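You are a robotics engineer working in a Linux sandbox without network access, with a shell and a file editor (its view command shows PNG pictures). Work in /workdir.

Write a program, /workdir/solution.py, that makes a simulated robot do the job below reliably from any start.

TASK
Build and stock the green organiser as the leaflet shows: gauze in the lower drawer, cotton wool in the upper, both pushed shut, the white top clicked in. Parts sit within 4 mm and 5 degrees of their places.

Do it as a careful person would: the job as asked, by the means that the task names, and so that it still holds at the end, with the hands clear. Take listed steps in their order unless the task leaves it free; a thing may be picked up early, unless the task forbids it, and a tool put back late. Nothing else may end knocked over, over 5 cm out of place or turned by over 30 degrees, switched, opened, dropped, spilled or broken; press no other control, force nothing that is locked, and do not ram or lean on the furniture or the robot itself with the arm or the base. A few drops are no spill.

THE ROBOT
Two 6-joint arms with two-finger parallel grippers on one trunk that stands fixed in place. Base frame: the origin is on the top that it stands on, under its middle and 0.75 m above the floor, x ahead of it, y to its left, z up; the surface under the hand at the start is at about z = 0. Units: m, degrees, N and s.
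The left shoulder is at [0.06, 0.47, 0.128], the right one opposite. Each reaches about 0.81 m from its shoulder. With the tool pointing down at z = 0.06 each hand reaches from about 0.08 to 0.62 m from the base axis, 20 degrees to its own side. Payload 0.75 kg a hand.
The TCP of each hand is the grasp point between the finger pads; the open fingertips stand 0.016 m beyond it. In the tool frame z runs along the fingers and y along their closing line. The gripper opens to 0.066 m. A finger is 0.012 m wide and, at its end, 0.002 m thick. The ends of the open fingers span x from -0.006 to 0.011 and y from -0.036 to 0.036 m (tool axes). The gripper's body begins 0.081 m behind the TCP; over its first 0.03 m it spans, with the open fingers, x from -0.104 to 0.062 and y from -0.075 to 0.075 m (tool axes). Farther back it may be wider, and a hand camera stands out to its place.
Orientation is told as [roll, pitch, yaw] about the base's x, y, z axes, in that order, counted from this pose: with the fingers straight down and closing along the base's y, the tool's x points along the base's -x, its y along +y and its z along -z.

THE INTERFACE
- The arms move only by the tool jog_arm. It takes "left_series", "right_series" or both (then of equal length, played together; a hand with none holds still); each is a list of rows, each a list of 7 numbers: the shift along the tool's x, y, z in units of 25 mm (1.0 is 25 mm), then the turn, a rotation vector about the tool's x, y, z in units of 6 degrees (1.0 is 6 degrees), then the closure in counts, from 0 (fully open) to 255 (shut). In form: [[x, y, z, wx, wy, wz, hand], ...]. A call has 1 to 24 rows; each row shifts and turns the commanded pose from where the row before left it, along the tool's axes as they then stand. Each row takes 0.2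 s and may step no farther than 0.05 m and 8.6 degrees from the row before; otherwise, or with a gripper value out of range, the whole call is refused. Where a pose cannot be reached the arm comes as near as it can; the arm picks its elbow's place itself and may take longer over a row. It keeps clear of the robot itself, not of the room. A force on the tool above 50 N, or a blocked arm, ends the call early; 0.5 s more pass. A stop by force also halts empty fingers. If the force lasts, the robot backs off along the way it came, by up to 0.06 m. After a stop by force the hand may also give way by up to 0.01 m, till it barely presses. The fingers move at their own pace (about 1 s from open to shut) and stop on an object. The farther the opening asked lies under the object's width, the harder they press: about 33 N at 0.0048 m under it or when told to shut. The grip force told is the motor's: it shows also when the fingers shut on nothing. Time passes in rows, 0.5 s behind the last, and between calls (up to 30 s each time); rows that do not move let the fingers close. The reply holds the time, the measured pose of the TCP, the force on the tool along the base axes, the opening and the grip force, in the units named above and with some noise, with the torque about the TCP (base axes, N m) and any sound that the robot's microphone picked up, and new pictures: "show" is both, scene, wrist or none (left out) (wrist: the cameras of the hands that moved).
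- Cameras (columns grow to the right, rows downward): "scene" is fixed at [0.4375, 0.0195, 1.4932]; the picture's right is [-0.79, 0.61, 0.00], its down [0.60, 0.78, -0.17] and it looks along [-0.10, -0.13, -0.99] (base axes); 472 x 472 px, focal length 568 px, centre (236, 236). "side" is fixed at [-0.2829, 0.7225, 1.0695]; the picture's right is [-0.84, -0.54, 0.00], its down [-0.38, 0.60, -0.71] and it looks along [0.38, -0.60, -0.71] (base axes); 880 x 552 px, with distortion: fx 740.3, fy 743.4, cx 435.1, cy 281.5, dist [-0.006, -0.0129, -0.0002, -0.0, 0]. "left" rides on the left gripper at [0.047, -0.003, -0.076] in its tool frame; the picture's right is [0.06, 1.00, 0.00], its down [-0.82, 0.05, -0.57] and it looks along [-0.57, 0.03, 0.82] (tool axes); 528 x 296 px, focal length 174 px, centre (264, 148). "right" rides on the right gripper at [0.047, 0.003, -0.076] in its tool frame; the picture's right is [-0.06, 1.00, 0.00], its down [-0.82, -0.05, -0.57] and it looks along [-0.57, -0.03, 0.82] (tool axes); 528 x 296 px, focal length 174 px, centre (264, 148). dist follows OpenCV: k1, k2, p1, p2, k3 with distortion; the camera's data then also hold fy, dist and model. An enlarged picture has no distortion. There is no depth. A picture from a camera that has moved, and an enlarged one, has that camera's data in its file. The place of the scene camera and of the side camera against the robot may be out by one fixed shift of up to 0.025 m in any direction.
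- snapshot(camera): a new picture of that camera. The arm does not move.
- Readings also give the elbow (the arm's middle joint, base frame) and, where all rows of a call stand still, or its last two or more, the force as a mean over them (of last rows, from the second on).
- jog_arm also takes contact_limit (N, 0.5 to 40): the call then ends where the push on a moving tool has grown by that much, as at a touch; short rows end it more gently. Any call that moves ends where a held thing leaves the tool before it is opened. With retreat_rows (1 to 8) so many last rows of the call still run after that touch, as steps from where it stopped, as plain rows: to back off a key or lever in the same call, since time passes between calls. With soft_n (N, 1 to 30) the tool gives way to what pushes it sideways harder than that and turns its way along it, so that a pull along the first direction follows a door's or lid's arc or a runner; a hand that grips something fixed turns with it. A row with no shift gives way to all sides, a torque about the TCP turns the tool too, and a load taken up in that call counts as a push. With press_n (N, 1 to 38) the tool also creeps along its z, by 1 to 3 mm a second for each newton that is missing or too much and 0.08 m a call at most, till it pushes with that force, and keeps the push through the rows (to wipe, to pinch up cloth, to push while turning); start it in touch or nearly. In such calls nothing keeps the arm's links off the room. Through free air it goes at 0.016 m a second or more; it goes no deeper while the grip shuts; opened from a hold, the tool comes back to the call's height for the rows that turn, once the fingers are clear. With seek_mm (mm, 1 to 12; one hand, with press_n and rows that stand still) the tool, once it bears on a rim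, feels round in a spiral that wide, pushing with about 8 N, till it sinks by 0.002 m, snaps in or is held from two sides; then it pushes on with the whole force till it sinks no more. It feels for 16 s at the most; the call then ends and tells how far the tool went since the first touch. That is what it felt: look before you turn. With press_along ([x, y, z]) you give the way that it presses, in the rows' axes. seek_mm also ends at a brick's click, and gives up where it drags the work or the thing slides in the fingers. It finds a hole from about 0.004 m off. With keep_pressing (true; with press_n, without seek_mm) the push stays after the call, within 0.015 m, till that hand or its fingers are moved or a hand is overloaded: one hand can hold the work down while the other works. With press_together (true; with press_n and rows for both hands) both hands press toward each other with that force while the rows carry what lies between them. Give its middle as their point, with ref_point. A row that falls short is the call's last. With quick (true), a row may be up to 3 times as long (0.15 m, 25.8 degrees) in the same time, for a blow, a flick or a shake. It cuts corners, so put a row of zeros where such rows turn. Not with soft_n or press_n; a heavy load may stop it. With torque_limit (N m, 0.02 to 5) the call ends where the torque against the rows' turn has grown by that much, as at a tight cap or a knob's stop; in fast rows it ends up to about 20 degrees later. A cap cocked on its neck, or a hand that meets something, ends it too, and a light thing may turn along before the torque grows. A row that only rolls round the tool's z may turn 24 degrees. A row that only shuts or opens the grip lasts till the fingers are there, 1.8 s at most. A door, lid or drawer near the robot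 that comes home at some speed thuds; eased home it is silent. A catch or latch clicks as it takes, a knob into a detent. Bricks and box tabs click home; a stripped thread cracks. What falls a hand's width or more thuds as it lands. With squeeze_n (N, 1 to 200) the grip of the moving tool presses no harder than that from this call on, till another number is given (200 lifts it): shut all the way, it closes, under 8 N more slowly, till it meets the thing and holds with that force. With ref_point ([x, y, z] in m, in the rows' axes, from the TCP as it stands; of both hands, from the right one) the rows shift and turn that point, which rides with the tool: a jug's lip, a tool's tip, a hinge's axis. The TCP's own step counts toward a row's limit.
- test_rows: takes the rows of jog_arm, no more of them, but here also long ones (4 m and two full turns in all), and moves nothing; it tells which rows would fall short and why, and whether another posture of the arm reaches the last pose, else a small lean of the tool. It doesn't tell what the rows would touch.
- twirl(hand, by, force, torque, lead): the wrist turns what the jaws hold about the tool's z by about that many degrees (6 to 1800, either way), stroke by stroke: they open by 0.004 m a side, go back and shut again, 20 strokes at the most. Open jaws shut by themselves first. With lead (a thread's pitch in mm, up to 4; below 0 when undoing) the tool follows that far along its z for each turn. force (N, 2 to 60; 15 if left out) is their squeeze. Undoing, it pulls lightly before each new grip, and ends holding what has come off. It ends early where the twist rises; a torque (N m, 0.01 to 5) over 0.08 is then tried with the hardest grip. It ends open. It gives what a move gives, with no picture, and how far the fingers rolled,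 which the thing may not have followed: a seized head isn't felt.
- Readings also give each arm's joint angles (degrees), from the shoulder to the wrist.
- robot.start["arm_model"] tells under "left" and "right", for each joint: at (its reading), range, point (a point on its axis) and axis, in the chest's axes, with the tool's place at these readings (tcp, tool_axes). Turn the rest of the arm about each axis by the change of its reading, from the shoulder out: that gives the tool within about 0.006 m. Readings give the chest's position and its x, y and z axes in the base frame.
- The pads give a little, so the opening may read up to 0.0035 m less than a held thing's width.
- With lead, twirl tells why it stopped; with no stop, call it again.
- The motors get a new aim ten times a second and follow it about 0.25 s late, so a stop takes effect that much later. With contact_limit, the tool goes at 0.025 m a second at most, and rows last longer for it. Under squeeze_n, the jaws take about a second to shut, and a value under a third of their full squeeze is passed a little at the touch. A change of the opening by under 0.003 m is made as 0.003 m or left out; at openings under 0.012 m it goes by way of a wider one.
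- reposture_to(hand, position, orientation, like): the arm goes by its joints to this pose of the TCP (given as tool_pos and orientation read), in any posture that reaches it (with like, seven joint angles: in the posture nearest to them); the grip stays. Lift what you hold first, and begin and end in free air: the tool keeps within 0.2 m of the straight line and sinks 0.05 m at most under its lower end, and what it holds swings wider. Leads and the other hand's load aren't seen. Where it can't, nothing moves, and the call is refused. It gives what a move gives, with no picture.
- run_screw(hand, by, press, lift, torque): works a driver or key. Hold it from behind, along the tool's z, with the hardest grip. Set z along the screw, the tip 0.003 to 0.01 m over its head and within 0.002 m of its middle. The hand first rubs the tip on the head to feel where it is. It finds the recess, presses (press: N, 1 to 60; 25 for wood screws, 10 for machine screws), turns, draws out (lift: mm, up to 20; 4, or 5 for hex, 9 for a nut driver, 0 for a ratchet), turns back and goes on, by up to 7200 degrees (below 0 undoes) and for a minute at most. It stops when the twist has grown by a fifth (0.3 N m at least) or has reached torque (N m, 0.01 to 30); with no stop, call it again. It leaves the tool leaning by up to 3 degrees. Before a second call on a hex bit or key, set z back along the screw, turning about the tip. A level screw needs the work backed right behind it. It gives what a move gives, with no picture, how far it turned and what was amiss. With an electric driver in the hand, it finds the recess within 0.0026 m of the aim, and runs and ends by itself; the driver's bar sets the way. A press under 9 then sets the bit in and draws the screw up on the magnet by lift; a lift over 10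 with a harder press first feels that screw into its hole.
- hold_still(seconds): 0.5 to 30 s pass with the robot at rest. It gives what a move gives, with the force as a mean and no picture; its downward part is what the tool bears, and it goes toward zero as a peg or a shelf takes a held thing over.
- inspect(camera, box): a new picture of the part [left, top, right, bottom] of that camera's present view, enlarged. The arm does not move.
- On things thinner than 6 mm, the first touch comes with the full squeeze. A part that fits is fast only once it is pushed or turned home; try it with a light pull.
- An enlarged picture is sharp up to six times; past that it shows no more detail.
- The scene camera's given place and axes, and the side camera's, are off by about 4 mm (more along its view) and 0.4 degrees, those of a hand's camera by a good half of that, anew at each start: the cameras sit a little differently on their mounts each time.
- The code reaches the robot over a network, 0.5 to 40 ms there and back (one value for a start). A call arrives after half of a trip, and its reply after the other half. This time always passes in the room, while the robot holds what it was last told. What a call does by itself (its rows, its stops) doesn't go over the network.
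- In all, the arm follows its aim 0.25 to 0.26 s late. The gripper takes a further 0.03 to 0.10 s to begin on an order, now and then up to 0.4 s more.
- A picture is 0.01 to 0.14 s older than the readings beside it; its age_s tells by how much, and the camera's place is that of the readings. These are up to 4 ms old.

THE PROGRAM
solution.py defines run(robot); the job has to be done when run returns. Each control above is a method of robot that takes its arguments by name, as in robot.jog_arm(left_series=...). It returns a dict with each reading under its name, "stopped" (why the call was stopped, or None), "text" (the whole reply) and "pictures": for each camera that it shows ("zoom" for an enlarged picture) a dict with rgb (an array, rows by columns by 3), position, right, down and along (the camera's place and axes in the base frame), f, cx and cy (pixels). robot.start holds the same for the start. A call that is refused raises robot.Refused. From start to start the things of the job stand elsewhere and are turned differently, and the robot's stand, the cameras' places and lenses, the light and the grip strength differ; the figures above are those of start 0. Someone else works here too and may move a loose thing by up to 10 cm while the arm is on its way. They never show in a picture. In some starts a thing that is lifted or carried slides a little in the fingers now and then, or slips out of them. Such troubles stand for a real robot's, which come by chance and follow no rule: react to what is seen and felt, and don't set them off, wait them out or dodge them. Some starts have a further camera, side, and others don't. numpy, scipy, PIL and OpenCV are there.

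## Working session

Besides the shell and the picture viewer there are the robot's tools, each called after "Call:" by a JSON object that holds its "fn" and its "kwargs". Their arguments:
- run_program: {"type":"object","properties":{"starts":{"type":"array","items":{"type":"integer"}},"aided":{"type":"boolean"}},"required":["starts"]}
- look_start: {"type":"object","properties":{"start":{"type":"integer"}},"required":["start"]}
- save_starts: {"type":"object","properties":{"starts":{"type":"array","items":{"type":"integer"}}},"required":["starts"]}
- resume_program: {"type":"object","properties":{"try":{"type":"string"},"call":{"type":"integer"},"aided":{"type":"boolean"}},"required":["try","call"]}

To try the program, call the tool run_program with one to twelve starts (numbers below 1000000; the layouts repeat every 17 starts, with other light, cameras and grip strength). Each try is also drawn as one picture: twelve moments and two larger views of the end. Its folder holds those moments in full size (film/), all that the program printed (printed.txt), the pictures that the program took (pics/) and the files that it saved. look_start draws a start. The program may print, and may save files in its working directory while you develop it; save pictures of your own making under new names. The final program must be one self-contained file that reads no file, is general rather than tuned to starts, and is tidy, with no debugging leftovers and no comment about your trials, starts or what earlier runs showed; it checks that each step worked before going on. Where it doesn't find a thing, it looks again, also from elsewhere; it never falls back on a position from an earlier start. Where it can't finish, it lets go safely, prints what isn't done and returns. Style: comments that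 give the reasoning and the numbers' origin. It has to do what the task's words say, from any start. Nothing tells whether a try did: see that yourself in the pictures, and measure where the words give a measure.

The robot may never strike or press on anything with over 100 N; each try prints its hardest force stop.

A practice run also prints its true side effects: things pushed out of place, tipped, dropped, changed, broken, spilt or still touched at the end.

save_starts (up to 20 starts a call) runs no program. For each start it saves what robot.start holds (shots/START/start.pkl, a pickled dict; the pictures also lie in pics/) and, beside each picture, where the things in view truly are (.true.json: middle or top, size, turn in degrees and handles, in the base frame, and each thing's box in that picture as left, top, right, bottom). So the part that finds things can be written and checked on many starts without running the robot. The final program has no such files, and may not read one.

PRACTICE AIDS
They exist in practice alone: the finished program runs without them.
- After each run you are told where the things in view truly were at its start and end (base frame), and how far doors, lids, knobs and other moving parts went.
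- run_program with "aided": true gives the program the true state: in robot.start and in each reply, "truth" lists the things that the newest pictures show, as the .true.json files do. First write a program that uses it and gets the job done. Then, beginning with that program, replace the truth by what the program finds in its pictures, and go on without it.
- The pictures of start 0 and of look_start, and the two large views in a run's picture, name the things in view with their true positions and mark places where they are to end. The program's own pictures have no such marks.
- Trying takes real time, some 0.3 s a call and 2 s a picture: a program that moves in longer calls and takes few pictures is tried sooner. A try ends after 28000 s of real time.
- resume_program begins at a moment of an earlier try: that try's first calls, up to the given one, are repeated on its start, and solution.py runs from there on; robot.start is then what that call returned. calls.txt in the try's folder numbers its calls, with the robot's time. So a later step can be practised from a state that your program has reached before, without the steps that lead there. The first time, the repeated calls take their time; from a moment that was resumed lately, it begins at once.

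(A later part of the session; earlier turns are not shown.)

```bash
cd /workdir && cat src/k_survey.py; cat src/f_world.py
```

```text
# --------------------------------------------------------------------------------------
# Finding things
# --------------------------------------------------------------------------------------

NEARBY = grid((-6 * MM, 6 * MM), (-6 * MM, 6 * MM), 2 * MM)


class Overview:
    """A whole picture, as maps that speak for (above 0) or against an edge or a colour.
    They say nothing where a known body hides the given height."""

    PAD = 300

    def __init__(self, view, height):
        self.view, self.colours = view, colour_maps(view)
        cells = np.dstack(np.meshgrid(*(np.arange(1.5, side, 4) for side in view.size)))
        self.clear = cv2.resize(view.shows(view.at_height(cells, height), 0).astype(np.float32), tuple(view.size))
        edges = (edge_maps(view, 1.6) / 0.4).clip(0, 1)   # so that a pale thing's edges count as much as any
        maps = (np.dstack([edges, *self.colours.values()]) - 0.5) * self.clear[..., None]
        self.maps = np.pad(np.moveaxis(maps, -1, 0).copy(), [(0, 0)] + [(self.PAD, self.PAD)] * 2)
        self.wide = view.but(centre=view.centre + self.PAD, size=view.size + 2 * self.PAD, screens=[])

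    def slide(self, thing, T, shifts):
        """The thing's best likeness (-1 to 1) at any of the shifts from a pose, and the pose that has it."""
        def some(index, count):
            return index[::len(index) // count + 1]

        def agreement(pixels, channels):
            cells = pixels.round().astype(int) @ strides + channels * self.maps[0].size
            return self.maps.take(slides[:, None] + cells, mode="clip").sum(1) / max(len(cells), 1)

        shape, wide = thing.shape, self.wide
        middle, strides = thing.placed(T).centre, (1, wide.size[0])
        slides = (wide.pixels(middle + shifts) - wide.pixels(middle)).round().astype(int) @ strides
        index, pixels, normals = wide.edges(shape, T, thing.scale)
        sharp = some(np.flatnonzero(shape.weight[index] > 0.5), 150)
        colours = [agreement(some(spots, 60), 8 + list(self.colours).index(name))
                   for name, spots in wide.skin(shape, T, thing.scale)] or [0]
        likeness = agreement(pixels[sharp], direction_of(normals[sharp])) + (np.mean(colours, 0) + np.min(colours, 0)) / 2
        return likeness.max(), pose(shifts[likeness.argmax()]) @ T

    def best(self, thing, poses, shifts):
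        return max((self.slide(thing, T, shifts) for T in poses), key=lambda item: item[0])

    def spot(self, thing, table):
        """The likeliest few poses of a thing that rests anywhere on the table, with their likeness."""
        view, shape = self.view, thing.shape
        height = view.camera[2, 3] - table
        size = round(norm(shape.high - shape.low) * view.f / height)
        hint = np.min([ndimage.maximum_filter(ndimage.uniform_filter(self.colours[name] * self.clear, 5), size // 2)
                       for name in set(shape.colours) & set(self.colours)], axis=0)
        places = grid(*WORK_AREA, 6 * MM) + (table + BOARD * MM / 2) * EZ
        places = places[view.but(screens=[]).shows(places)]
        places = places[sample(hint, view.pixels(places + shape.middle[2] * EZ)) > 0.4]
        patches = places[:, :2] // (height / 5) @ (1, 100)   # within a patch the shape looks much the same
        found = []
        for patch, rest in itertools.product(np.unique(patches), RESTS[shape]):
            anchor = places[patches == patch].mean(0)
            # With so many steps to a half turn, no corner is missed by over 7 mm.
            count = math.ceil(np.ptp(apply(rest, shape.corners)[:, :2], axis=0).max() / (9 * MM))
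            poses = (level(*anchor, k * math.pi / count) @ scaled(rest, thing.scale) for k in range(2 * count))
            found += [self.slide(thing, T, places[patches == patch] - anchor) for T in poses]
        chosen = []
        for _, T in sorted(found, key=lambda item: -item[0]):
            if len(chosen) < 10 and all(np.abs(thing.placed(T).corners - other.corners).max() > 40 * MM for other in chosen):
                chosen.append(thing.placed(T))
        return sorted((self.best(thing, other.yawed(4, 2), NEARBY) for other in chosen), key=lambda item: -item[0])[:3]


def find_workplace(bench, view, berth):
    """Finds the leaflet, which stands ahead and to the right, and then the mat and the shelf on its two sides."""
    def find(thing, ahead, aside, turns):
        around = grid((-ahead, ahead), (-aside, aside), 4 * MM)
        thing.pose = Overview(view, bench.table).best(thing, thing.yawed(turns, 1), around)[1]
        thing.pose = locate(view, thing, doubt((12, 12, 1), (0.2, 0.2, 2), about=thing.solids.middle), 12, thing.yawed(4, 1)).pose
        view.screens.append(Body(thing.solids, thing.pose))
        return thing

    # The leaflet stands about 0.36 m along the shelf and 0.18 m out from it.
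    leaflet = find(Thing("leaflet", LEAFLET, shift(0.55, -0.25, bench.table), 1.0, berth), 0.2, 0.2, 18)
    bench.furnish(find(Thing("workplace", WORKPLACE, leaflet.pose @ shift(-0.363, -0.183), 1.0), 0.02, 0.044, 4).pose, leaflet)


def sight_shell(bench):
    """Takes the shell to be where the scene camera sees it, which may be 25 mm out."""
    clear_view(bench)
    bench.things = []
    shell = bench.shell
    for _, T in Overview(bench.look(None), bench.table).spot(shell, bench.table):
        view = bench.look(None, shell.placed(T).corners, 30 * MM)
        fit = likeliest(locate(view, Thing(shell.name, SHELL, T, scale), doubt((10, 10, 1), (0.3, 0.3, 3), 0.02), 20)
                        for scale in np.arange(0.96, 1.21, 0.03))
        if fit.match > 0.5:
            shell.resize(fit.pose, fit.scale)
            return bench.things.append(shell)
    raise Setback("the shell is not in sight")


def get_bearings(bench):
    """Finds the shell and the furniture, and by how much the arms and all cameras are out."""
    shell, lens = bench.shell, bench.lenses["scene"]
    find_workplace(bench, bench.look(None), 10 * MM)
    for _ in range(4):
        try:
            sight_shell(bench)
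            before = lens.pixels(shell.corners)
            calibrate(bench)
            clear_view(bench)
        except Setback as setback:
            print(setback)
            continue
        view = bench.look(None, shell.corners, 40 * MM)
        seen = shell.placed(locate(view, shell, doubt(15, 0.6), 60, depths=(0.98, 1, 1.02)).pose)
        if np.abs(lens.pixels(seen.corners) - before).max() < 2:   # else it has been moved meanwhile
            lens.camera, bench.shell_origin = pose(shell.centre - seen.centre) @ lens.camera, shell.pose
            return find_workplace(bench, bench.look(None).but(screens=sum((arm.bodies() for arm in bench.arms), [shell])), 5 * MM)
    raise Setback("the arms and cameras could not be calibrated on the shell")


def clear_view(bench):
    """Swings each arm to where it hides the least of the table from the scene camera."""
    places = grid((0.15, 0.65), (-0.6, 0.45), 30 * MM)
    for arm in bench.arms:
        def cost(q):
            return 0.02 * sweep(q, arm.joints) - bench.lenses["scene"].but(screens=arm.bodies(q)).shows(places).mean()

        arm.travel_to_any(sorted([arm.joints, *arm.stations(500)], key=cost))


def outlooks(bench):
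    """Whole pictures of the table: from the scene camera, then from the hands at one place after another."""
    clear_view(bench)
    yield bench.look(None)
    for target in ((0.45, -0.48), (0.45, 0.3), (0.55, -0.1), (0.22, -0.35), (0.2, 0.2), (0.2, -0.05)):
        target = np.array([*target, bench.table])
        arm = bench.free_arm(target)
        postures = sorted(arm.viewpoints(target, (0.3, 0.42), (0, 50)), key=lambda q: -arm.chain.tool(q)[2, 3])
        with suppress(Setback):
            arm.travel_to_any(postures)
            arm.set_opening(FULL_OPENING)
            yield bench.look(arm)


def search(bench):
    """Looks for the lost things. What looks like one from afar is examined from near by."""
    bench.unseen = [Body(ANYWHERE, pose())]
    for strictness in (1.0, 0.6, 0.4):
        for view in outlooks(bench):
            for thing in list(bench.lost):
                # Others may lie in the shell or on the rack, but the shell must not be taken for a drawer.
                overview = Overview(view, bench.table + (1 if thing.shape is DRAWER else 14) * MM)
                for likeness, T in overview.spot(thing, bench.table):
                    if likeness > strictness * LIKENESS.get(thing.shape, 0.55) and examine(bench, thing, T):
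                        view.screens.append(thing)
                        break
            if not bench.lost:
                return


def roll_call(bench):
    """Sees whether all things are still where they were, and finds those that are not."""
    bench.call("hold_still", seconds=1.0)   # fingers that have lost a thing take that long to shut
    view = bench.look(None)
    for thing in (bench.shell, *bench.loose):
        if thing in bench.things and thing.shape in LIKENESS and not bench.holds(thing):
            overview = Overview(view.without(thing), thing.centre[2])
            shown = overview.view.shows(apply(thing.pose, thing.shape.skin * thing.scale)).mean()
            if shown > 0.5 and overview.slide(thing, thing.pose, NEARBY)[0] < 0.6 * shown * LIKENESS[thing.shape]:
                thing.haunts = [thing.pose]
                bench.lose(thing)
    try:
        for thing in list(bench.lost):
            any(examine(bench, thing, T) for T in thing.haunts if norm((thing.placed(T).centre - thing.centre)[:2]) < 0.1)
        if bench.lost:
            search(bench)
    finally:
        bench.unseen = []


def unpack(bench, rack):
    """Replaces the rack by its dividers, and notes the boards, which low fingers and drawers must keep off."""
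    view = bench.look(None)
    places = grid(*WORK_AREA, 4 * MM) + (bench.table + BOARD * MM / 2) * EZ
    wood = sample(ndimage.minimum_filter(colour_maps(view)["wood"], 3), view.pixels(places)) > 0.8
    places = places[wood & view.shows(places) & (rack.solids.distance(apply(inverse(rack.pose), places)) > 20 * MM)]
    places = places[np.linalg.norm(places - np.median(places, axis=0), axis=1) < 0.25]
    pegs = [box((-d.length / 2, d.length / 2), (-8, 8), (0, 12.5)) + (*d.racked, BOARD) for d in DIVIDERS]
    bench.boards = [Body(Solids([rack.solids.corner_sets[0], *np.multiply(pegs, MM * rack.scale)]), rack.pose)]
    if len(places) > 100:
        outline = cv2.boxPoints(cv2.minAreaRect(places[:, :2].astype(np.float32)))
        bench.boards.append(Body(Solids([prism(outline, (0, BOARD * MM * rack.scale))]), shift(z=bench.table)))
    dividers = [Thing(d.name, d.shape, rack.pose @ rack.at(*d.racked, BOARD), rack.scale) for d in DIVIDERS]
    bench.things = [thing for thing in bench.things if thing is not rack] + dividers
    return dividers


# --------------------------------------------------------------------------------------
# What stands around the arms
# --------------------------------------------------------------------------------------

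@dataclass(eq=False)
class Body:
    solids: Solids
    pose: np.ndarray
    berth: float = 0.0            # extra room that it gets because its place is in doubt


class Thing(Body):
    """A part of the kit, where it was last seen."""

    def __init__(self, name, shape, T, scale, berth=0.0):
        self.name, self.shape, self.berth = name, shape, berth
        self.haunts = []          # poses at which to look first if it gets lost near them
        self.resize(T, scale)

    def resize(self, T, scale):
        self.solids, self.pose, self.scale = Solids([corners * scale for corners in self.shape.corner_sets]), T, scale

    @property
    def corners(self):
        return apply(self.pose, self.solids.bounds)

    @property
    def centre(self):
        return apply(self.pose, self.solids.middle)

    def placed(self, T):
        other = copy.copy(self)
        other.pose = T
        return other

    def yawed(self, limit, step):
        return swivelled(self.pose, self.centre, EZ, range(-limit, limit + 1, step))

    def at(self, x=0.0, y=0.0, z=0.0):
        """A shift given in the model's mm."""
        return pose(np.array([x, y, z]) * MM * self.scale)


def meet(a, b, room=4 * MM):
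    """Do two bodies come nearer than that?"""
    return a.solids.gaps(b.solids, (inverse(a.pose) @ b.pose)[None], room)[0] < room


# The workplace (mm). Its frame lies on the table under the shelf's near front corner, x along the shelf.
SHELF = box((-6, 492), (-168, 0), (369, 390))
MAT = box((17, 576), (204, 1027), (-0.5, 0))
SAMPLE = [box((415, 575), (425, 677), (0, 45)), box((415, 575), (581, 677), (45, 110))]   # a finished organiser
VERGE = box((-8, 17), (204, 1027), (-2, -1))   # bare table along the mat; only its colour counts
WORKPLACE = Shape([SHELF, MAT, *SAMPLE, VERGE], lambda x, y, z: "any" if z > 1 else "black" if x > 17 else "white", spacing=8)
WORKPLACE.weight[WORKPLACE.points[:, 2] < -0.1 * MM] = 0
# To be kept off: the shelf with what stands on it, the sample with some room to spare, the two walls and the shelf's brackets.
FURNITURE = [solids_mm(SHELF, box((30, 492), (-168, -90), (390, 520)), box((50, 492), (-90, -15), (390, 440))),
             solids_mm(*[box((x, 576), (y, 690), (0, z)) for x, y, z in ((407, 415, 52), (407, 572, 118), (460, 415, 118))]),
             solids_mm(box((-300, 620), (-200, -168), (0, 700))), solids_mm(box((576, 620), (-200, 1200), (0, 700)))]
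FURNITURE += [solids_mm([(x + d, y, z) for d in (-10, 10) for y, z in ((-168, 227), (-150, 227), (-168, 369), (-30, 369))])
              for x in (66, 397)]
LEAFLET = Shape([[(x + d, y, z) for y in (-209, 209) for x, z in ((0, 0), (149, 261)) for d in (0, 3)]], "white", spacing=8)
TABLE = solids_mm(box((-600, 1200), (-1200, 1200), (-200, 0)))
CLUTTER = 135 * MM       # no part of the kit is taller, even standing on a board
ANYWHERE = solids_mm(box((180, 800), (-600, 600), (0, 121)), box((0, 180), (-340, 340), (0, 121)))   # where parts may stand
WORK_AREA = (-0.03, 0.68), (-0.65, 0.62)
```

```bash
cd /workdir && grep -h "get_bearings" runs/0[23]*/printed.txt | sed 's/.*room//' | tr -s ' ' | tr '\n' ' '; grep . runs/034_start195/printed.txt | head -40 | cut -c1-190 | tr -s ' '
```

```text
 [10.28 -9.22 0.61] [array([-0.1, -0.1, 0.2, -1. , -1.7, 2. ]), array([ 0.8, 0.5, -0.3, -3.5, 0.5, 1.9])] 146.1s [ 49s c2] CRASH Setback('the arms and cameras could not be calibrated on the shell') [('run', 2300), ('main', 2341), ('g', 2274), ('get_bearings', 1521)]  [-7.58 0.18 -0.49] [array([-0.4, 0.1, 0.1, 1.1, 0.8, 0.7]), array([ 0. , -0.5, 0.8, 0.6, -0.6, -0.8])] 251.2s  [ 2.21 -3.18 -0.24] [array([ 0.4, -0.3, -0.1, -0.6, -0.8, 0.3]), array([ 1.4, 0.2, -0.2, -3.7, -1.8, -5. ])] 139.5s  [-4.47 1.45 0.44] [array([-0.3, -0.1, 0.3, 1.2, 0.8, -2.3]), array([-1.4, -0.5, 0.3, 3.6, 0.9, 0.1])] 142.2s  [-4.41 0.72 -0.58] [array([-1. , 0.4, -0.5, 1.7, -0.4, 0.3]), array([-0.8, 0.1, 0.1, 0.6, 1.2, -3.7])] 147.0s  [-4.5 -2.87 -0.85] [array([-0.1, 0.1, 0.1, -1.3, -1.7, 1.5]), array([ 0.9, 0.7, -0.2, -3.3, 0.5, 1.6])] 156.6s  [-2.99 -3.88 -0.08] [array([ 0.4, -0.5, 0.1, -2.3, -0.3, -2. ]), array([-0.3, -0.1, 0.3, -0.8, 1.1, -0.6])] 163.4s  [ 3.07 4.35 -0.23] [array([-0.9, 0.7, -0.3, 4.2, -0.1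, 0.2]), array([ 0.8, 0.4, -0.1, -0.2, -2.7, 0.3])] 151.9s  [ 2.27 2.98 -0.64] [array([ 0.6, -0.4, -0.2, -1. , -0.1, 4.4]), array([-0.2, -0.4, 0.3, 1. , -2.1, -3.6])] 156.0s  [ 3.23 2.43 -0.4 ] [array([ 1.6, -0.4, -0.3, -4. , 0.1, 0.1]), array([-0.2, -0.1, -0.1, 1.1, -1.5, -0.4])] 154.2s  [-2.27 -3.06 -0.32] [array([-1. , 0.4, -0.4, 1.6, -0.5, -0.1]), array([-0.9, 0.2, 0.1, 0.6, 1.3, -4.2])] 178.5s  [-3.22 -2.99 0.57] [array([-1.7, 0.2, 0.3, 3.4, -2. , 4.1]), array([-1.4, 0. , -0.4, 1.6, 3.8, 0.4])] 201.5s  [-3.37 8.88 -0.43] [array([ 0.2, 0.2, 0.1, -0.2, 0.7, 0.5]), array([-0.3, -0.2, -0.2, 1.4, 0.3, -2.2])] 222.2s  [ 1.64 -3.37 0.82] [array([ 1.3, -0. , -0.2, -0.8, 3.5, 1.3]), array([ 2.9, -0.1, 0.3, -5.6, -1.8, 0.6])] 200.4s  [-6. -2.18 0.28] [array([ 0.9, -0.5, 0.1, -3.2, 1.5, -3.9]), array([-0.8, -0.1, -0.2, 0.8, 2.8, 2.2])] 212.1s  [-3.88 1.14 0.33] [array([-1.4, 0.5, 0.1, 3.7, -1. , -1. ]), array([-2.2, -0. , 0. , 5. , 1.1, -1.3])] 192.8s  [40.29 0.69 0.85] [array([-0.9, 0.9, -0.5, 4.7, 1.7, 1.8]), array([ 2.8, 1.1, -1. , -5.4, -1. , 0.7])] 238.2s  [ 0.64 -0.64 0.36] [array([0.1, 0.2, 0.1, 0.8, 0.2, 3.7]), array([ 1. , 0.3, -0.1, -1.7, -1.4, -0.9])] 201.4s  [-3.03 -4.13 -0.07] [array([-0.5, 0.3, 0.1, 2.8, 0.9, 4.2]), array([ 1.2, 0.2, -0.4, -2.1, -0.5, -3.3])] 237.2s  [15.01 5.14 -1.27] [array([ 0.3, -0.4, -0.1, -0.7, -0.8, 0.3]), array([ 1.4, 0.1, -0.1, -3.6, -1.7, -4.8])] 188.8s  [ 4.78 -0.18 -0.25] [array([ 1.7, -0.5, -0.1, -4.2, 0.1, 0.1]), array([-0.1, 0. , -0.2, 1.1, -1.4, 0.2])] 219.5s  [ 4.44 -0.22 0.48] [array([ 1.4, 0.3, -0.4, -0.8, 3.6, 1.4]), array([ 2.8, 0.1, 0.2, -5.7, -1.9, 0.6])] 209.5s  [4.43 5.41 0.35] [array([-0.9, 0.9, -0.6, 4.7, 1.8, 1.8]), array([ 2.9, 0.8, -0.9, -5.3, -1. , 0.7])] 403.0s  [ 2.99 -2.7 -0.21] [array([-0.6, 0.2, 0.2, 2.8, 0.9,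 4.2]), array([ 1.2, 0.2, -0.4, -2.1, -0.5, -3.2])] 234.2s  [ 4.02 0.24 -0.49] [array([ 0.4, -0.3, -0.1, -0.8, -0.8, 0.3]), array([ 1.3, 0.2, -0.2, -3.6, -1.7, -4.8])] 188.1s  [-7.72 5.35 -0.67] [array([-0.3, -0. , -0. , 1.2, 0.8, 0.6]), array([-0.1, -0.5, 0.7, 0.4, -0.6, -1. ])] 236.8s  [-3.99 6.35 -0.78] [array([-0. , -0. , 0.2, -1.2, -1.7, 1.9]), array([ 0.9, 0.6, -0.3, -3.4, 0.4, 1.5])] 240.1s  [-5.91 0.76 -0.36] [array([ 0.4, -0.1, 0.1, -2.1, -0.2, -1.8]), array([-0.2, -0.2, 0.3, -0.6, 1. , -0.3])] 222.2s  [-6.68 -3.23 0.24] [array([-0.2, -0.1, 0.3, 1.2, 0.8, -2.6]), array([-1.4, -0.5, 0.3, 3.5, 0.9, 0.4])] 227.6s  [ 8.81 -4.41 0.97] [array([-0.8, 0.5, -0.3, 4.4, -0.1, 0.3]), array([ 0.7, 0.3, -0.2, -0.3, -2.7, 0.4])] 224.8s  [ 5.22 -2.24 -0.19] [array([ 0.7, -0.3, 0.1, -0.9, -0. , 4.8]), array([-0.1, -0.5, 0.4, 1.3, -2.3, -3.2])] 236.4s  [ 4.53 -0.77 -0.23] [array([ 0.3, -0.3, 0. , -0.9, -0.8, 0.3]), array([ 1.4, 0.3, -0.1, -3.5, -1.7, -5. ])] 205.1s  [-6.08 -6.07 0.54] [array([-1.9, 0.3, 0.5, 3.2, -2. , 3.6]), array([-1.4, 0.1, -0.3, 1.8, 3.9, 0.4])] 223.1s  [-5.38 1.2 -0.44] [array([ 0.3, 0.2, 0.1, -0.2, 0.8, 0.7]), array([-0.3, -0.3, -0.2, 1.4, 0.3, -2. ])] 224.0s  [-6.64 0.38 0.42] [array([ 1.3, 0.1, -0.3, -0.9, 3.6, 1. ]), array([ 2.9, 0.1, 0.3, -5.6, -1.8, 0.2])] 243.5s  [-6.27 -6.12 0.43] [array([ 0.9, -0.6, -0. , -3.4, 1.4, -4. ]), array([-0.7, 0.1, -0.1, 0.7, 3. , 1.9])] 234.5s  [ 5.08 -5.08 0.88] [array([-1.5, 0.4, 0.1, 3.7, -1. , -1.1]), array([-2.2, -0.1, 0. , 4.9, 1.1, -1.3])] 235.9s  [ 0.47 1.45 -0.1 ] [array([0.1, 0.1, 0.2, 1. , 0.2, 4.2]), array([ 1.1, 0.1, -0.1, -1.8, -1.5, -0.5])] 242.5s  [ 6.48 -5.38 0.7 ] [array([-0.6, 0.3, 0. , 2.8, 0.8, 3.9]), array([ 1.1, 0.5, -0.5, -2.1, -0.4, -3.4])] 257.9s  [ 3.07 3.26 -0.46] [array([ 1.6, -0.5, -0.2, -3.9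, 0.1, 0.6]), array([-0.1, -0.4, -0.1, 1. , -1.5, 0.1])] 214.7s  [ 2.17 -3.85 0.29] [array([-1. , 0.6, -0.3, 1.3, -0.4, -0.6]), array([-0.8, 0.4, 0. , 1. , 1.3, -4. ])] 248.2s  [-2.07 0.46 -0.19] [array([-0.3, 0.1, -0. , 1.3, 0.9, 0.8]), array([-0.1, -0.6, 0.7, 0.5, -0.6, -0.9])] 354.0s  [ 5.7 -7.04 0.11] [array([ 0. , -0.2, 0.2, -1.1, -1.7, 1.7]), array([ 0.9, 0.6, -0.4, -3.5, 0.5, 1.7])] 323.5s  [ 0.59 -6.62 0.89] [array([-1.8, 0.2, 0.3, 3.3, -2.1, 4. ]), array([-1.5, 0.1, -0.3, 1.5, 3.9, 0.4])] 275.3s  [-0.45 -2.08 0.05] [array([ 0.4, -0. , -0. , -0.3, 0.7, 0.5]), array([-0.4, -0.2, -0.2, 1.2, 0.4, -3. ])] 295.4s  [-1.62 -4.62 0.14] [array([ 0.4, -0.3, -0. , -2.1, -0.3, -1.9]), array([-0.3, -0. , 0.2, -0.8, 1.1, -0.6])] 284.6s  [ 4.21 -4.73 1.38] [array([-0.3, -0.1, 0.3, 0.8, 0.8, -2.9]), array([-1.4, -0.4, 0.6, 3.6, 1. , -0.1])] 316.9s  [10.5 1.13 0.28] [array([-0.8, 0.5, -0.3, 4.3, -0.1, 0.3]), array([ 0.7, 0.4, -0.3, -0.3, -2.6, 0.2])] 295.5s  [ 2.82 3.03 -0.3 ] [array([ 0.6, -0.2, 0. , -1. , 0. , 4.7]), array([-0.1, -0.4, 0.3, 1.4, -2.2, -3.3])] 301.8s  [-7.06 4.11 -0.1 ] [array([-1.5, 0.5, 0.2, 3.9, -0.9, -0.9]), array([-2. , -0.4, 0.1, 5. , 1. , -0.9])] 295.0s  [-5.07 5.52 0.04] [array([-1. , 0.8, -0.5, 4.6, 1.7, 1.8]), array([ 2.9, 0.9, -0.9, -5.5, -1. , 0.5])] 370.2s  [1.56 1.21 0.01] [array([-0.6, 0.4, 0. , 2.8, 0.9, 4.2]), array([ 1.1, 0.4, -0.5, -2. , -0.4, -3.3])] 284.5s  [ 3.17 5.23 -0.21] [array([ 1.6, -0.8, 0. , -4.1, 0. , 0.3]), array([-0.1, -0.3, 0. , 0.9, -1.4, -0. ])] 303.0s  [-3.29 -3.68 -0.76] [array([-0.1, -0.2, 0.1, -1. , -1.7, 1.5]), array([ 0.9, 0.2, -0.2, -3.6, 0.5, 1.3])] 297.4s  [ 4.4 -5.2 -0.17] [array([ 0.3, -0.4, -0.1, -0.8, -0.9, -0.2]), array([ 1.3, 0.4, -0.2, -3.7, -1.6, -5.2])] 128.2s  [ 0.09 -4.55 1.45] [array([ 1.3, 0.2, -0.6, -1.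 , 3.6, 0.8]), array([ 2.7, 0.3, 0.1, -5.7, -1.7, -0. ])] 141.4s  [-4.76 2.31 0.33] [array([-0.2, -0.2, 0.2, 1.1, 0.8, -2.5]), array([-1.4, -0.5, 0.3, 3.4, 0.9, 0.1])] 137.6s  [-6.89 -3.1 0.23] [array([-0.1, -0.1, 0.4, 1.2, 0.8, -2.6]), array([-1.4, -0.4, 0.2, 3.5, 0.8, 0.3])] 247.1s  [-8.05 4.8 0.24] [array([ 1.3, 0.2, -0.3, -0.9, 3.6, 1. ]), array([ 2.8, 0.1, 0.3, -5.5, -1.9, 0.1])] 238.3s  [-5.55 5.39 -0.01] [array([-1. , 0.8, -0.4, 4.6, 1.6, 1.9]), array([ 2.7, 1.2, -1. , -5.4, -0.8, 0.6])] 333.6s  [-2.47 -4.56 -0.74] [array([ 0. , -0.1, 0. , -1. , -1.7, 1.8]), array([ 0.7, 0.3, -0.2, -3.5, 0.4, 1.4])] 233.0s  [ 4.55 -5.78 -0.17] [array([ 0.3, -0.3, -0.1, -0.8, -0.9, -0.2]), array([ 1.3, 0.4, -0.2, -3.7, -1.7, -5.3])] 227.0s  [-4.76 2.19 0.32] [array([-0.2, -0.2, 0.2, 1.1, 0.7, -2.5]), array([-1.5, -0.5, 0.4, 3.4, 0.9, 0. ])] 213.8s  [ 5.94 59.1 0.17] [array([-0.8, 0.2, -0.3, 4.3, -0.1, 0.1]), array([ 0.8, 0.3, -0.2, -0.6, -2.6, -0.1])] 244.1s  [ 3.91 -0.14 -0.03] [array([ 0.1, -0.2, 0.2, 1. , 0.2, 3.9]), array([ 1. , 0.1, -0.2, -1.9, -1.4, -0.9])] 241.1s  [ 2.01 -3.7 -0.7 ] [array([-0.8, 0.5, -0.4, 1.7, -0.5, 0.1]), array([-0.8, 0.4, -0.4, 0.6, 1.2, -4.2])] 227.9s  [-8.04 4.56 0.35] [array([-0.2, -0.2, 0.2, 1. , 0.7, -2.7]), array([-1.4, -0.4, 0.4, 3.5, 0.9, -0.1])] 211.8s [ 2s c1] fit 001 leaflet*: match 0.52 sup 25 ev 10 d [ 2.61 0.49 -0. 0.03 -0.1 -0.67] sd [0.77 1.13 1. 0.2 0.18 0.34] 0.4s
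[ 3s c1] fit 002 workplace*: match 0.45 sup 44 ev 11 d [-2.8 15.22 0.22 -0.02 0.01 -2.95] sd [1.19 0.98 1.77 0.13 0.18 0.12] 0.6s
[ 11s c3] clear_view [array([0.43, 0.48, 0.24]), array([ 0.02, -0.13, 0.25])] 7.6s
[ 37s c5] fit 003 shell*: match 0.42 sup 752 ev 206 d [-8.14 -5.2 -0.02 0.88 -0.7 0.61] sd [0.22 0.1 1. 0.09 0.09 0.04] 1.5s
[ 38s c5] fit 004 shell*: match 0.79 sup 1418 ev 878 d [-5.4 -0.17 0.05 0.36 -0.29 0.61] sd [0.2 0.09 1. 0.07 0.07 0.04] 1.1s
[ 40s c5] fit 005 shell*: match 0.79 sup 1418 ev 878 d [-5.41 -0.16 -0. 0.37 -0.29 0.61] sd [0.2 0.09 1. 0.07 0.07 0.04] 1.5s
[ 43s c5] fit 006 shell*: match 0.79 sup 1417 ev 876 d [-5.42 -0.16 -0.05 0.37 -0.29 0.61] sd [0.2 0.09 1. 0.07 0.07 0.04] 2.9s
[ 46s c5] fit 007 shell*: match 0.38 sup 683 ev 137 d [-2.2 6.12 0.03 0.75 0.45 0.51] sd [0.2 0.1 1. 0.07 0.08 0.04] 3.1s
[ 50s c5] fit 008 shell*: match 0.39 sup 700 ev 154 d [ 0.58 7.92 0.02 0.66 -0.48 0.53] sd [0.21 0.1 1. 0.07 0.08 0.04] 3.6s
[ 54s c5] fit 009 shell*: match 0.39 sup 700 ev 154 d [ 0.57 7.92 -0.03 0.65 -0.48 0.54] sd [0.21 0.1 1. 0.07 0.08 0.04] 4.4s
[ 58s c5] fit 010 shell*: match 0.35 sup 632 ev 85 d [ 2.08 10.56 -0.02 0.67 -0.17 0.47] sd [0.2 0.1 1. 0.07 0.07 0.04] 4.0s
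[ 63s c5] fit 011 shell*: match 0.35 sup 635 ev 87 d [ 9.21 13.38 -0.03 0.79 0.05 0.52] sd [0.2 0.1 1. 0.07 0.08 0.03] 5.2s
[ 86s c10] fit 012 shell*: match 0.74 sup 702 ev 417 d [ 5.58 -9.99 14.99 -2.22 -3.54 2.34] sd [0.23 0.15 0.26 0.1 0.07 0.06] 3.3s
[ 86s c10] adjust [0.1] 0.3s
[ 92s c12] fit 013 shell*: match 0.73 sup 744 ev 436 d [-0.62 -2.31 -0.21 -0.21 -0.58 -0.11] sd [0.14 0.14 0.18 0.11 0.07 0.05] 2.2s
[ 92s c12] adjust [0.3, 0.4] 0.3s
[ 107s c16] fit 014 shell*: match 0.76 sup 944 ev 569 d [ 2.12 1.91 1.61 -0.06 -0.41 -0.04] sd [0.08 0.09 0.12 0.08 0.05 0.05] 3.2s
[ 108s c16] adjust [0.4, 0.4, 0.5] 0.4s
[ 114s c18] fit 015 shell*: match 0.70 sup 793 ev 451 d [ 0.98 0.18 1.3 -0.15 0.01 0.04] sd [0.11 0.13 0.15 0.12 0.06 0.05] 3.0s
[ 115s c18] adjust [0.6, 0.5, 0.4, 0.7] 0.2s
[ 121s c20] fit 016 shell*: match 0.71 sup 934 ev 537 d [ 0.9 -0.92 1.3 -0.33 0.06 0.11] sd [0.08 0.14 0.15 0.08 0.07 0.05] 2.7s
[ 122s c20] adjust [0.9, 0.5, 1.0, 0.5, 1.8] 0.6s
[ 133s c24] fit 017 shell*: match 0.71 sup 842 ev 487 d [ 1.16 0.45 1.48 -0.28 -0.04 -0.01] sd [0.09 0.17 0.19 0.1 0.1 0.07] 1.6s
[ 133s c24] adjust [1.2, 0.9, 0.9, 0.5, 2.2, 1.7] 0.3s
[ 139s c26] fit 018 shell*: match 0.74 sup 693 ev 414 d [-0.55 -0.09 -0.37 0.06 0.02 0.06] sd [0.21 0.15 0.26 0.13 0.07 0.07] 2.0s
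[ 139s c26] adjust [1.2, 0.9, 0.8, 0.6, 2.1, 1.8, 0.5] 0.8s
[ 156s c30] fit 019 shell*: match 0.72 sup 875 ev 506 d [ 36.39 -13.74 -2.23 -0.92 -1.35 -3.77] sd [0.08 0.13 0.16 0.1 0.09 0.06] 4.5s
[ 158s c30] adjust [1.2, 0.9, 0.9, 0.6, 2.2, 1.8, 0.5, 0.1] 1.9s
[ 164s c32] fit 020 shell*: match 0.74 sup 717 ev 428 d [ 0.94 -0.27 -4.32 -0.48 -0.49 0.75] sd [0.13 0.14 0.22 0.15 0.11 0.07] 2.0s
[ 164s c32] adjust [1.2, 0.9, 0.8, 0.6, 2.1, 1.8, 0.5, 1.0, 1.6] 0.7s
[ 170s c34] fit 021 shell*: match 0.73 sup 905 ev 533 d [-1.08 -0.1 1.11 0.04 0.38 -0.1 ] sd [0.08 0.1 0.1 0.12 0.07 0.07] 2.4s
[ 171s c34] adjust [1.2, 0.9, 0.8, 0.6, 2.2, 1.7, 0.6, 1.0, 1.8, 1.7] 1.2s
[ 187s c39] fit 022 shell*: match 0.73 sup 685 ev 403 d [ 0.18 -4.69 -3.74 -0.39 0.1 0.37] sd [0.1 0.14 0.21 0.1 0.08 0.06] 2.0s
[ 189s c39] adjust [1.3, 1.2, 1.0, 0.7, 2.3, 1.7, 1.0, 1.4, 2.7, 1.7, 1.8] 1.4s
[ 193s c41] fit 023 shell*: match 0.74 sup 964 ev 576 d [ 1.15 -1.62 -1.3 -0.18 0.08 0.34] sd [0.13 0.11 0.17 0.11 0.1 0.07] 1.4s
[ 194s c41] adjust [1.4, 1.6, 1.1, 0.7, 2.3, 1.7, 1.5, 2.3, 2.0, 2.5, 1.3, 1.2] 0.5s
[ 204s c44] fit 024 shell*: match 0.76 sup 724 ev 438 d [ 1.47 -1.71 -3.27 -0.13 0.37 0.19] sd [0.1 0.1 0.16 0.1 0.08 0.05] 2.1s
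[ 207s c44] adjust [1.4, 1.9, 1.3, 0.8, 2.5, 1.6, 1.7, 2.4, 2.4, 1.8, 1.3, 1.4, 1.7] 2.5s
[ 217s c47] fit 025 shell*: match 0.79 sup 916 ev 566 d [ 1.38 0.47 -0.55 -0.31 -0.14 -0.04] sd [0.07 0.09 0.14 0.11 0.07 0.05] 3.3s
[ 221s c47] adjust [1.4, 2.0, 1.4, 0.9, 2.6, 1.5, 1.8, 2.2, 2.1, 2.5, 1.3, 1.1, 1.8, 1.7] 3.5s
```

```bash
cd /workdir && grep "workplace\|leaflet" runs/034_start195/printed.txt | cut -c1-140| tr -s ' '; grep -h "workplace" runs/03[04]*/printed.txt | sed 's/.*match//; s/ d .*//' | tr '\n' ';'; python3 sf.py 034_start195 2 28; cat sf.py
```

```text
[ 2s c1] fit 001 leaflet*: match 0.52 sup 25 ev 10 d [ 2.61 0.49 -0. 0.03 -0.1 -0.67] sd [0.77 1.13 1. 0.2 0.18 0.34] 0.4s
[ 3s c1] fit 002 workplace*: match 0.45 sup 44 ev 11 d [-2.8 15.22 0.22 -0.02 0.01 -2.95] sd [1.19 0.98 1.77 0.13 0.18 0.12] 0.6s
[ 243s c52] fit 027 leaflet*: match 0.63 sup 31 ev 16 d [ 1.23 -2.62 -0.25 -0.01 -0.06 0.23] sd [0.77 1.09 1. 0.2 0.18 0.33] 0.3s
[ 244s c52] fit 028 workplace*: match 0.30 sup 42 ev -2 d [-12.87 24.43 -0.52 0.03 -0.06 -3.06] sd [0.96 0.93 1.65 0.13 0.16 0.1 ] 0.4
 0.32 sup 27 ev 1; 0.37 sup 51 ev 9; 0.35 sup 39 ev 2; 0.38 sup 55 ev 11; 0.37 sup 49 ev 6; 0.40 sup 65 ev 12; 0.33 sup 40 ev 3; 0.31 sup 47 ev 1; 0.43 sup 61 ev 18; 0.44 sup 68 ev 21; 0.39 sup 45 ev 10; 0.33 sup 52 ev 3; 0.38 sup 26 ev 1; 0.37 sup 49 ev 7; 0.37 sup 44 ev 8; 0.34 sup 53 ev 6; 0.37 sup 41 ev 8; 0.37 sup 51 ev 9; 0.38 sup 43 ev 8; 0.34 sup 50 ev 4; 0.32 sup 37 ev 1; 0.40 sup 55 ev 13; 0.36 sup 40 ev 6; 0.36 sup 52 ev 8; 0.34 sup 39 ev 3; 0.33 sup 49 ev 3; 0.31 sup 38 ev 2; 0.31 sup 49 ev 2; 0.36 sup 40 ev 6; 0.37 sup 54 ev 9; 0.32 sup 35 ev 1; 0.35 sup 51 ev 6; 0.34 sup 39 ev 4; 0.33 sup 42 ev 4; 0.35 sup 38 ev 2; 0.43 sup 64 ev 18; 0.45 sup 44 ev 11; 0.30 sup 42 ev -2; 0.35 sup 45 ev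 6; 0.34 sup 50 ev 5; 0.38 sup 47 ev 9; 0.35 sup 52 ev 7; 0.36 sup 50 ev 8; 0.41 sup 58 ev 15;"""show fits: sf.py run k1 k2 ... (env S scale, RAW=1 adds plain picture, COLS)"""
exec(open('dev.py').read())
SH=dict(shell=SHELL,rack=RACK,drawer=DRAWER,drawer2=DRAWER,gauze=GAUZE,cotton=COTTON,bottle=BOTTLE,top=TOP,**{d.name:d.shape for d in DIVIDERS})
SH.update({'cotton wool':COTTON,'lower drawer':DRAWER,'upper drawer':DRAWER,"dividers' board":RACK,'leaflet':LEAFLET,'workplace':WORKPLACE})
if __name__=='__main__':
    ims=[];S=float(os.environ.get('S',1.5))
    for k in map(int,sys.argv[2:]):
        V,name,T,s,cov,a,kw,res=loadfit(sys.argv[1],k)
        for v in V:
            if os.environ.get('RAW'): ims.append(draw(v,[],S,.55))
            ims.append(draw(v,[(SH[name],res,s)]+[(SH[name],T,s)]*bool(os.environ.get('PRIOR')),S,.55));cv2.putText(ims[-1],str(k),(4,16),0,.6,(0,255,255))
    tile(ims,int(os.environ.get('COLS',2)),'v/a.png')
```

View /workdir/v/a.png

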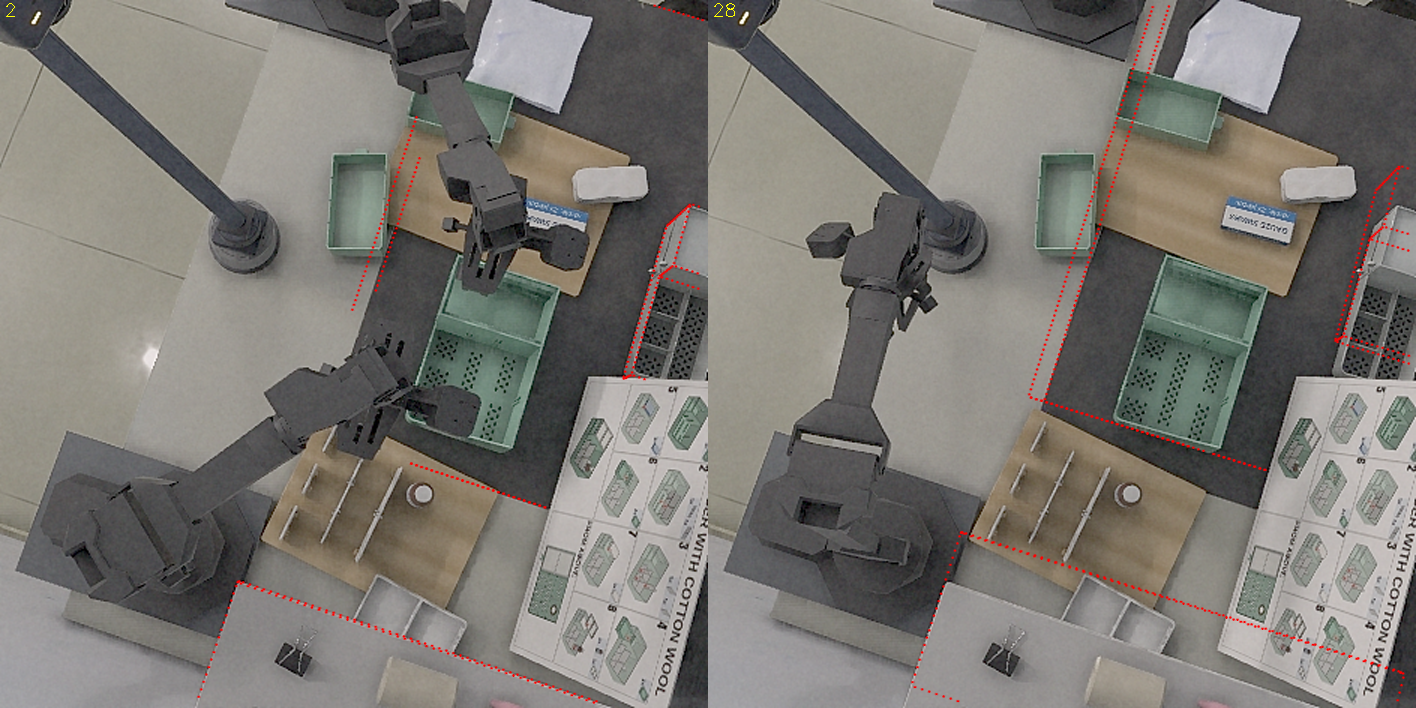

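```bash
cd /workdir && grep -n "room" dev_tail.py dev_truth.py dev.py fake.py | cut -c1-330; ls shots | wc -l; grep -l "find_workplace" *.py; grep -n "def loadfit" -A8 dev.py
```

```text
dev_tail.py:72:def truth_room(bench, berth):
dev_tail.py:73:    R, L = map(np.array, (TRUTH[START % 17]['room'], TRUTH[START % 17]['leaflet'])); bench.furnish(R, Thing('leaflet', LEAFLET, L, 1., berth))
dev_tail.py:79:    W, sc = true_shell(); bench.shell.resize(W, sc); bench.table = W[2, 3]; bench.things = [bench.shell]; bench.shell_origin = W; truth_room(bench, .005)
dev_tail.py:103:_after('get_bearings', lambda r, b: f"shell err {numbers(inverse(true_shell()[0]) @ b.shell.pose) * U6} {b.shell.scale:.3f}/{true_shell()[1]:.3f} room {(numbers(inverse(np.array(TRUTH[START % 17]['room'])) @ b.fixtures[-1].pose) * U6)[[0, 1, 5]]} {[(a.offsets / DEG).round(1) for a in b.arms]}")
dev_tail.py:158:    pickle.dump(dict(start=START, table=bench.table, room=bench.fixtures[-1].pose, leaflet=bench.fixtures[2].pose, berth=bench.fixtures[-1].berth, boards=[(b.solids.corner_sets, b.pose, b.berth) for b in bench.boards],
dev_tail.py:163:    s = pickle.load(open(f, 'rb')); bench.table = s['table']; bench.furnish(s['room'], Thing('leaflet', LEAFLET, s['leaflet'], 1., s['berth'])); bench.unseen = []; bench.lenses['scene'].camera = s['scene']
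dev_truth.py:1:TRUTH={0: {'room': [[0.99985, -0.01745, 0.0, 0.15923], [0.01745, 0.99985, 0.0, -0.49446], [0.0, 0.0, 1.0, 0.0], [0.0, 0.0, 0.0, 1.0]], 'things': [{'name': 'binder clip', 'centre': [0.243, -0.538, 0.398], 'size': [0.031, 0.048, 0.017], 'yaw': -9.0, 'tilt': 0, 'foot_top_z': [0.389, 0.406]}, {'name': 'binder clip jaw
57
an19.py
an20.py
an21.py
an29.py
an32.py
an33.py
an48.py
solution.py
22:def loadfit(run,k):
23-    V,name,T,s,cov,a,kw,res=pickle.load(open(f'runs/{run}/f{k:03d}.pkl','rb'));return [unpack(v) for v in V],name,T,s,cov,a,kw,res
```

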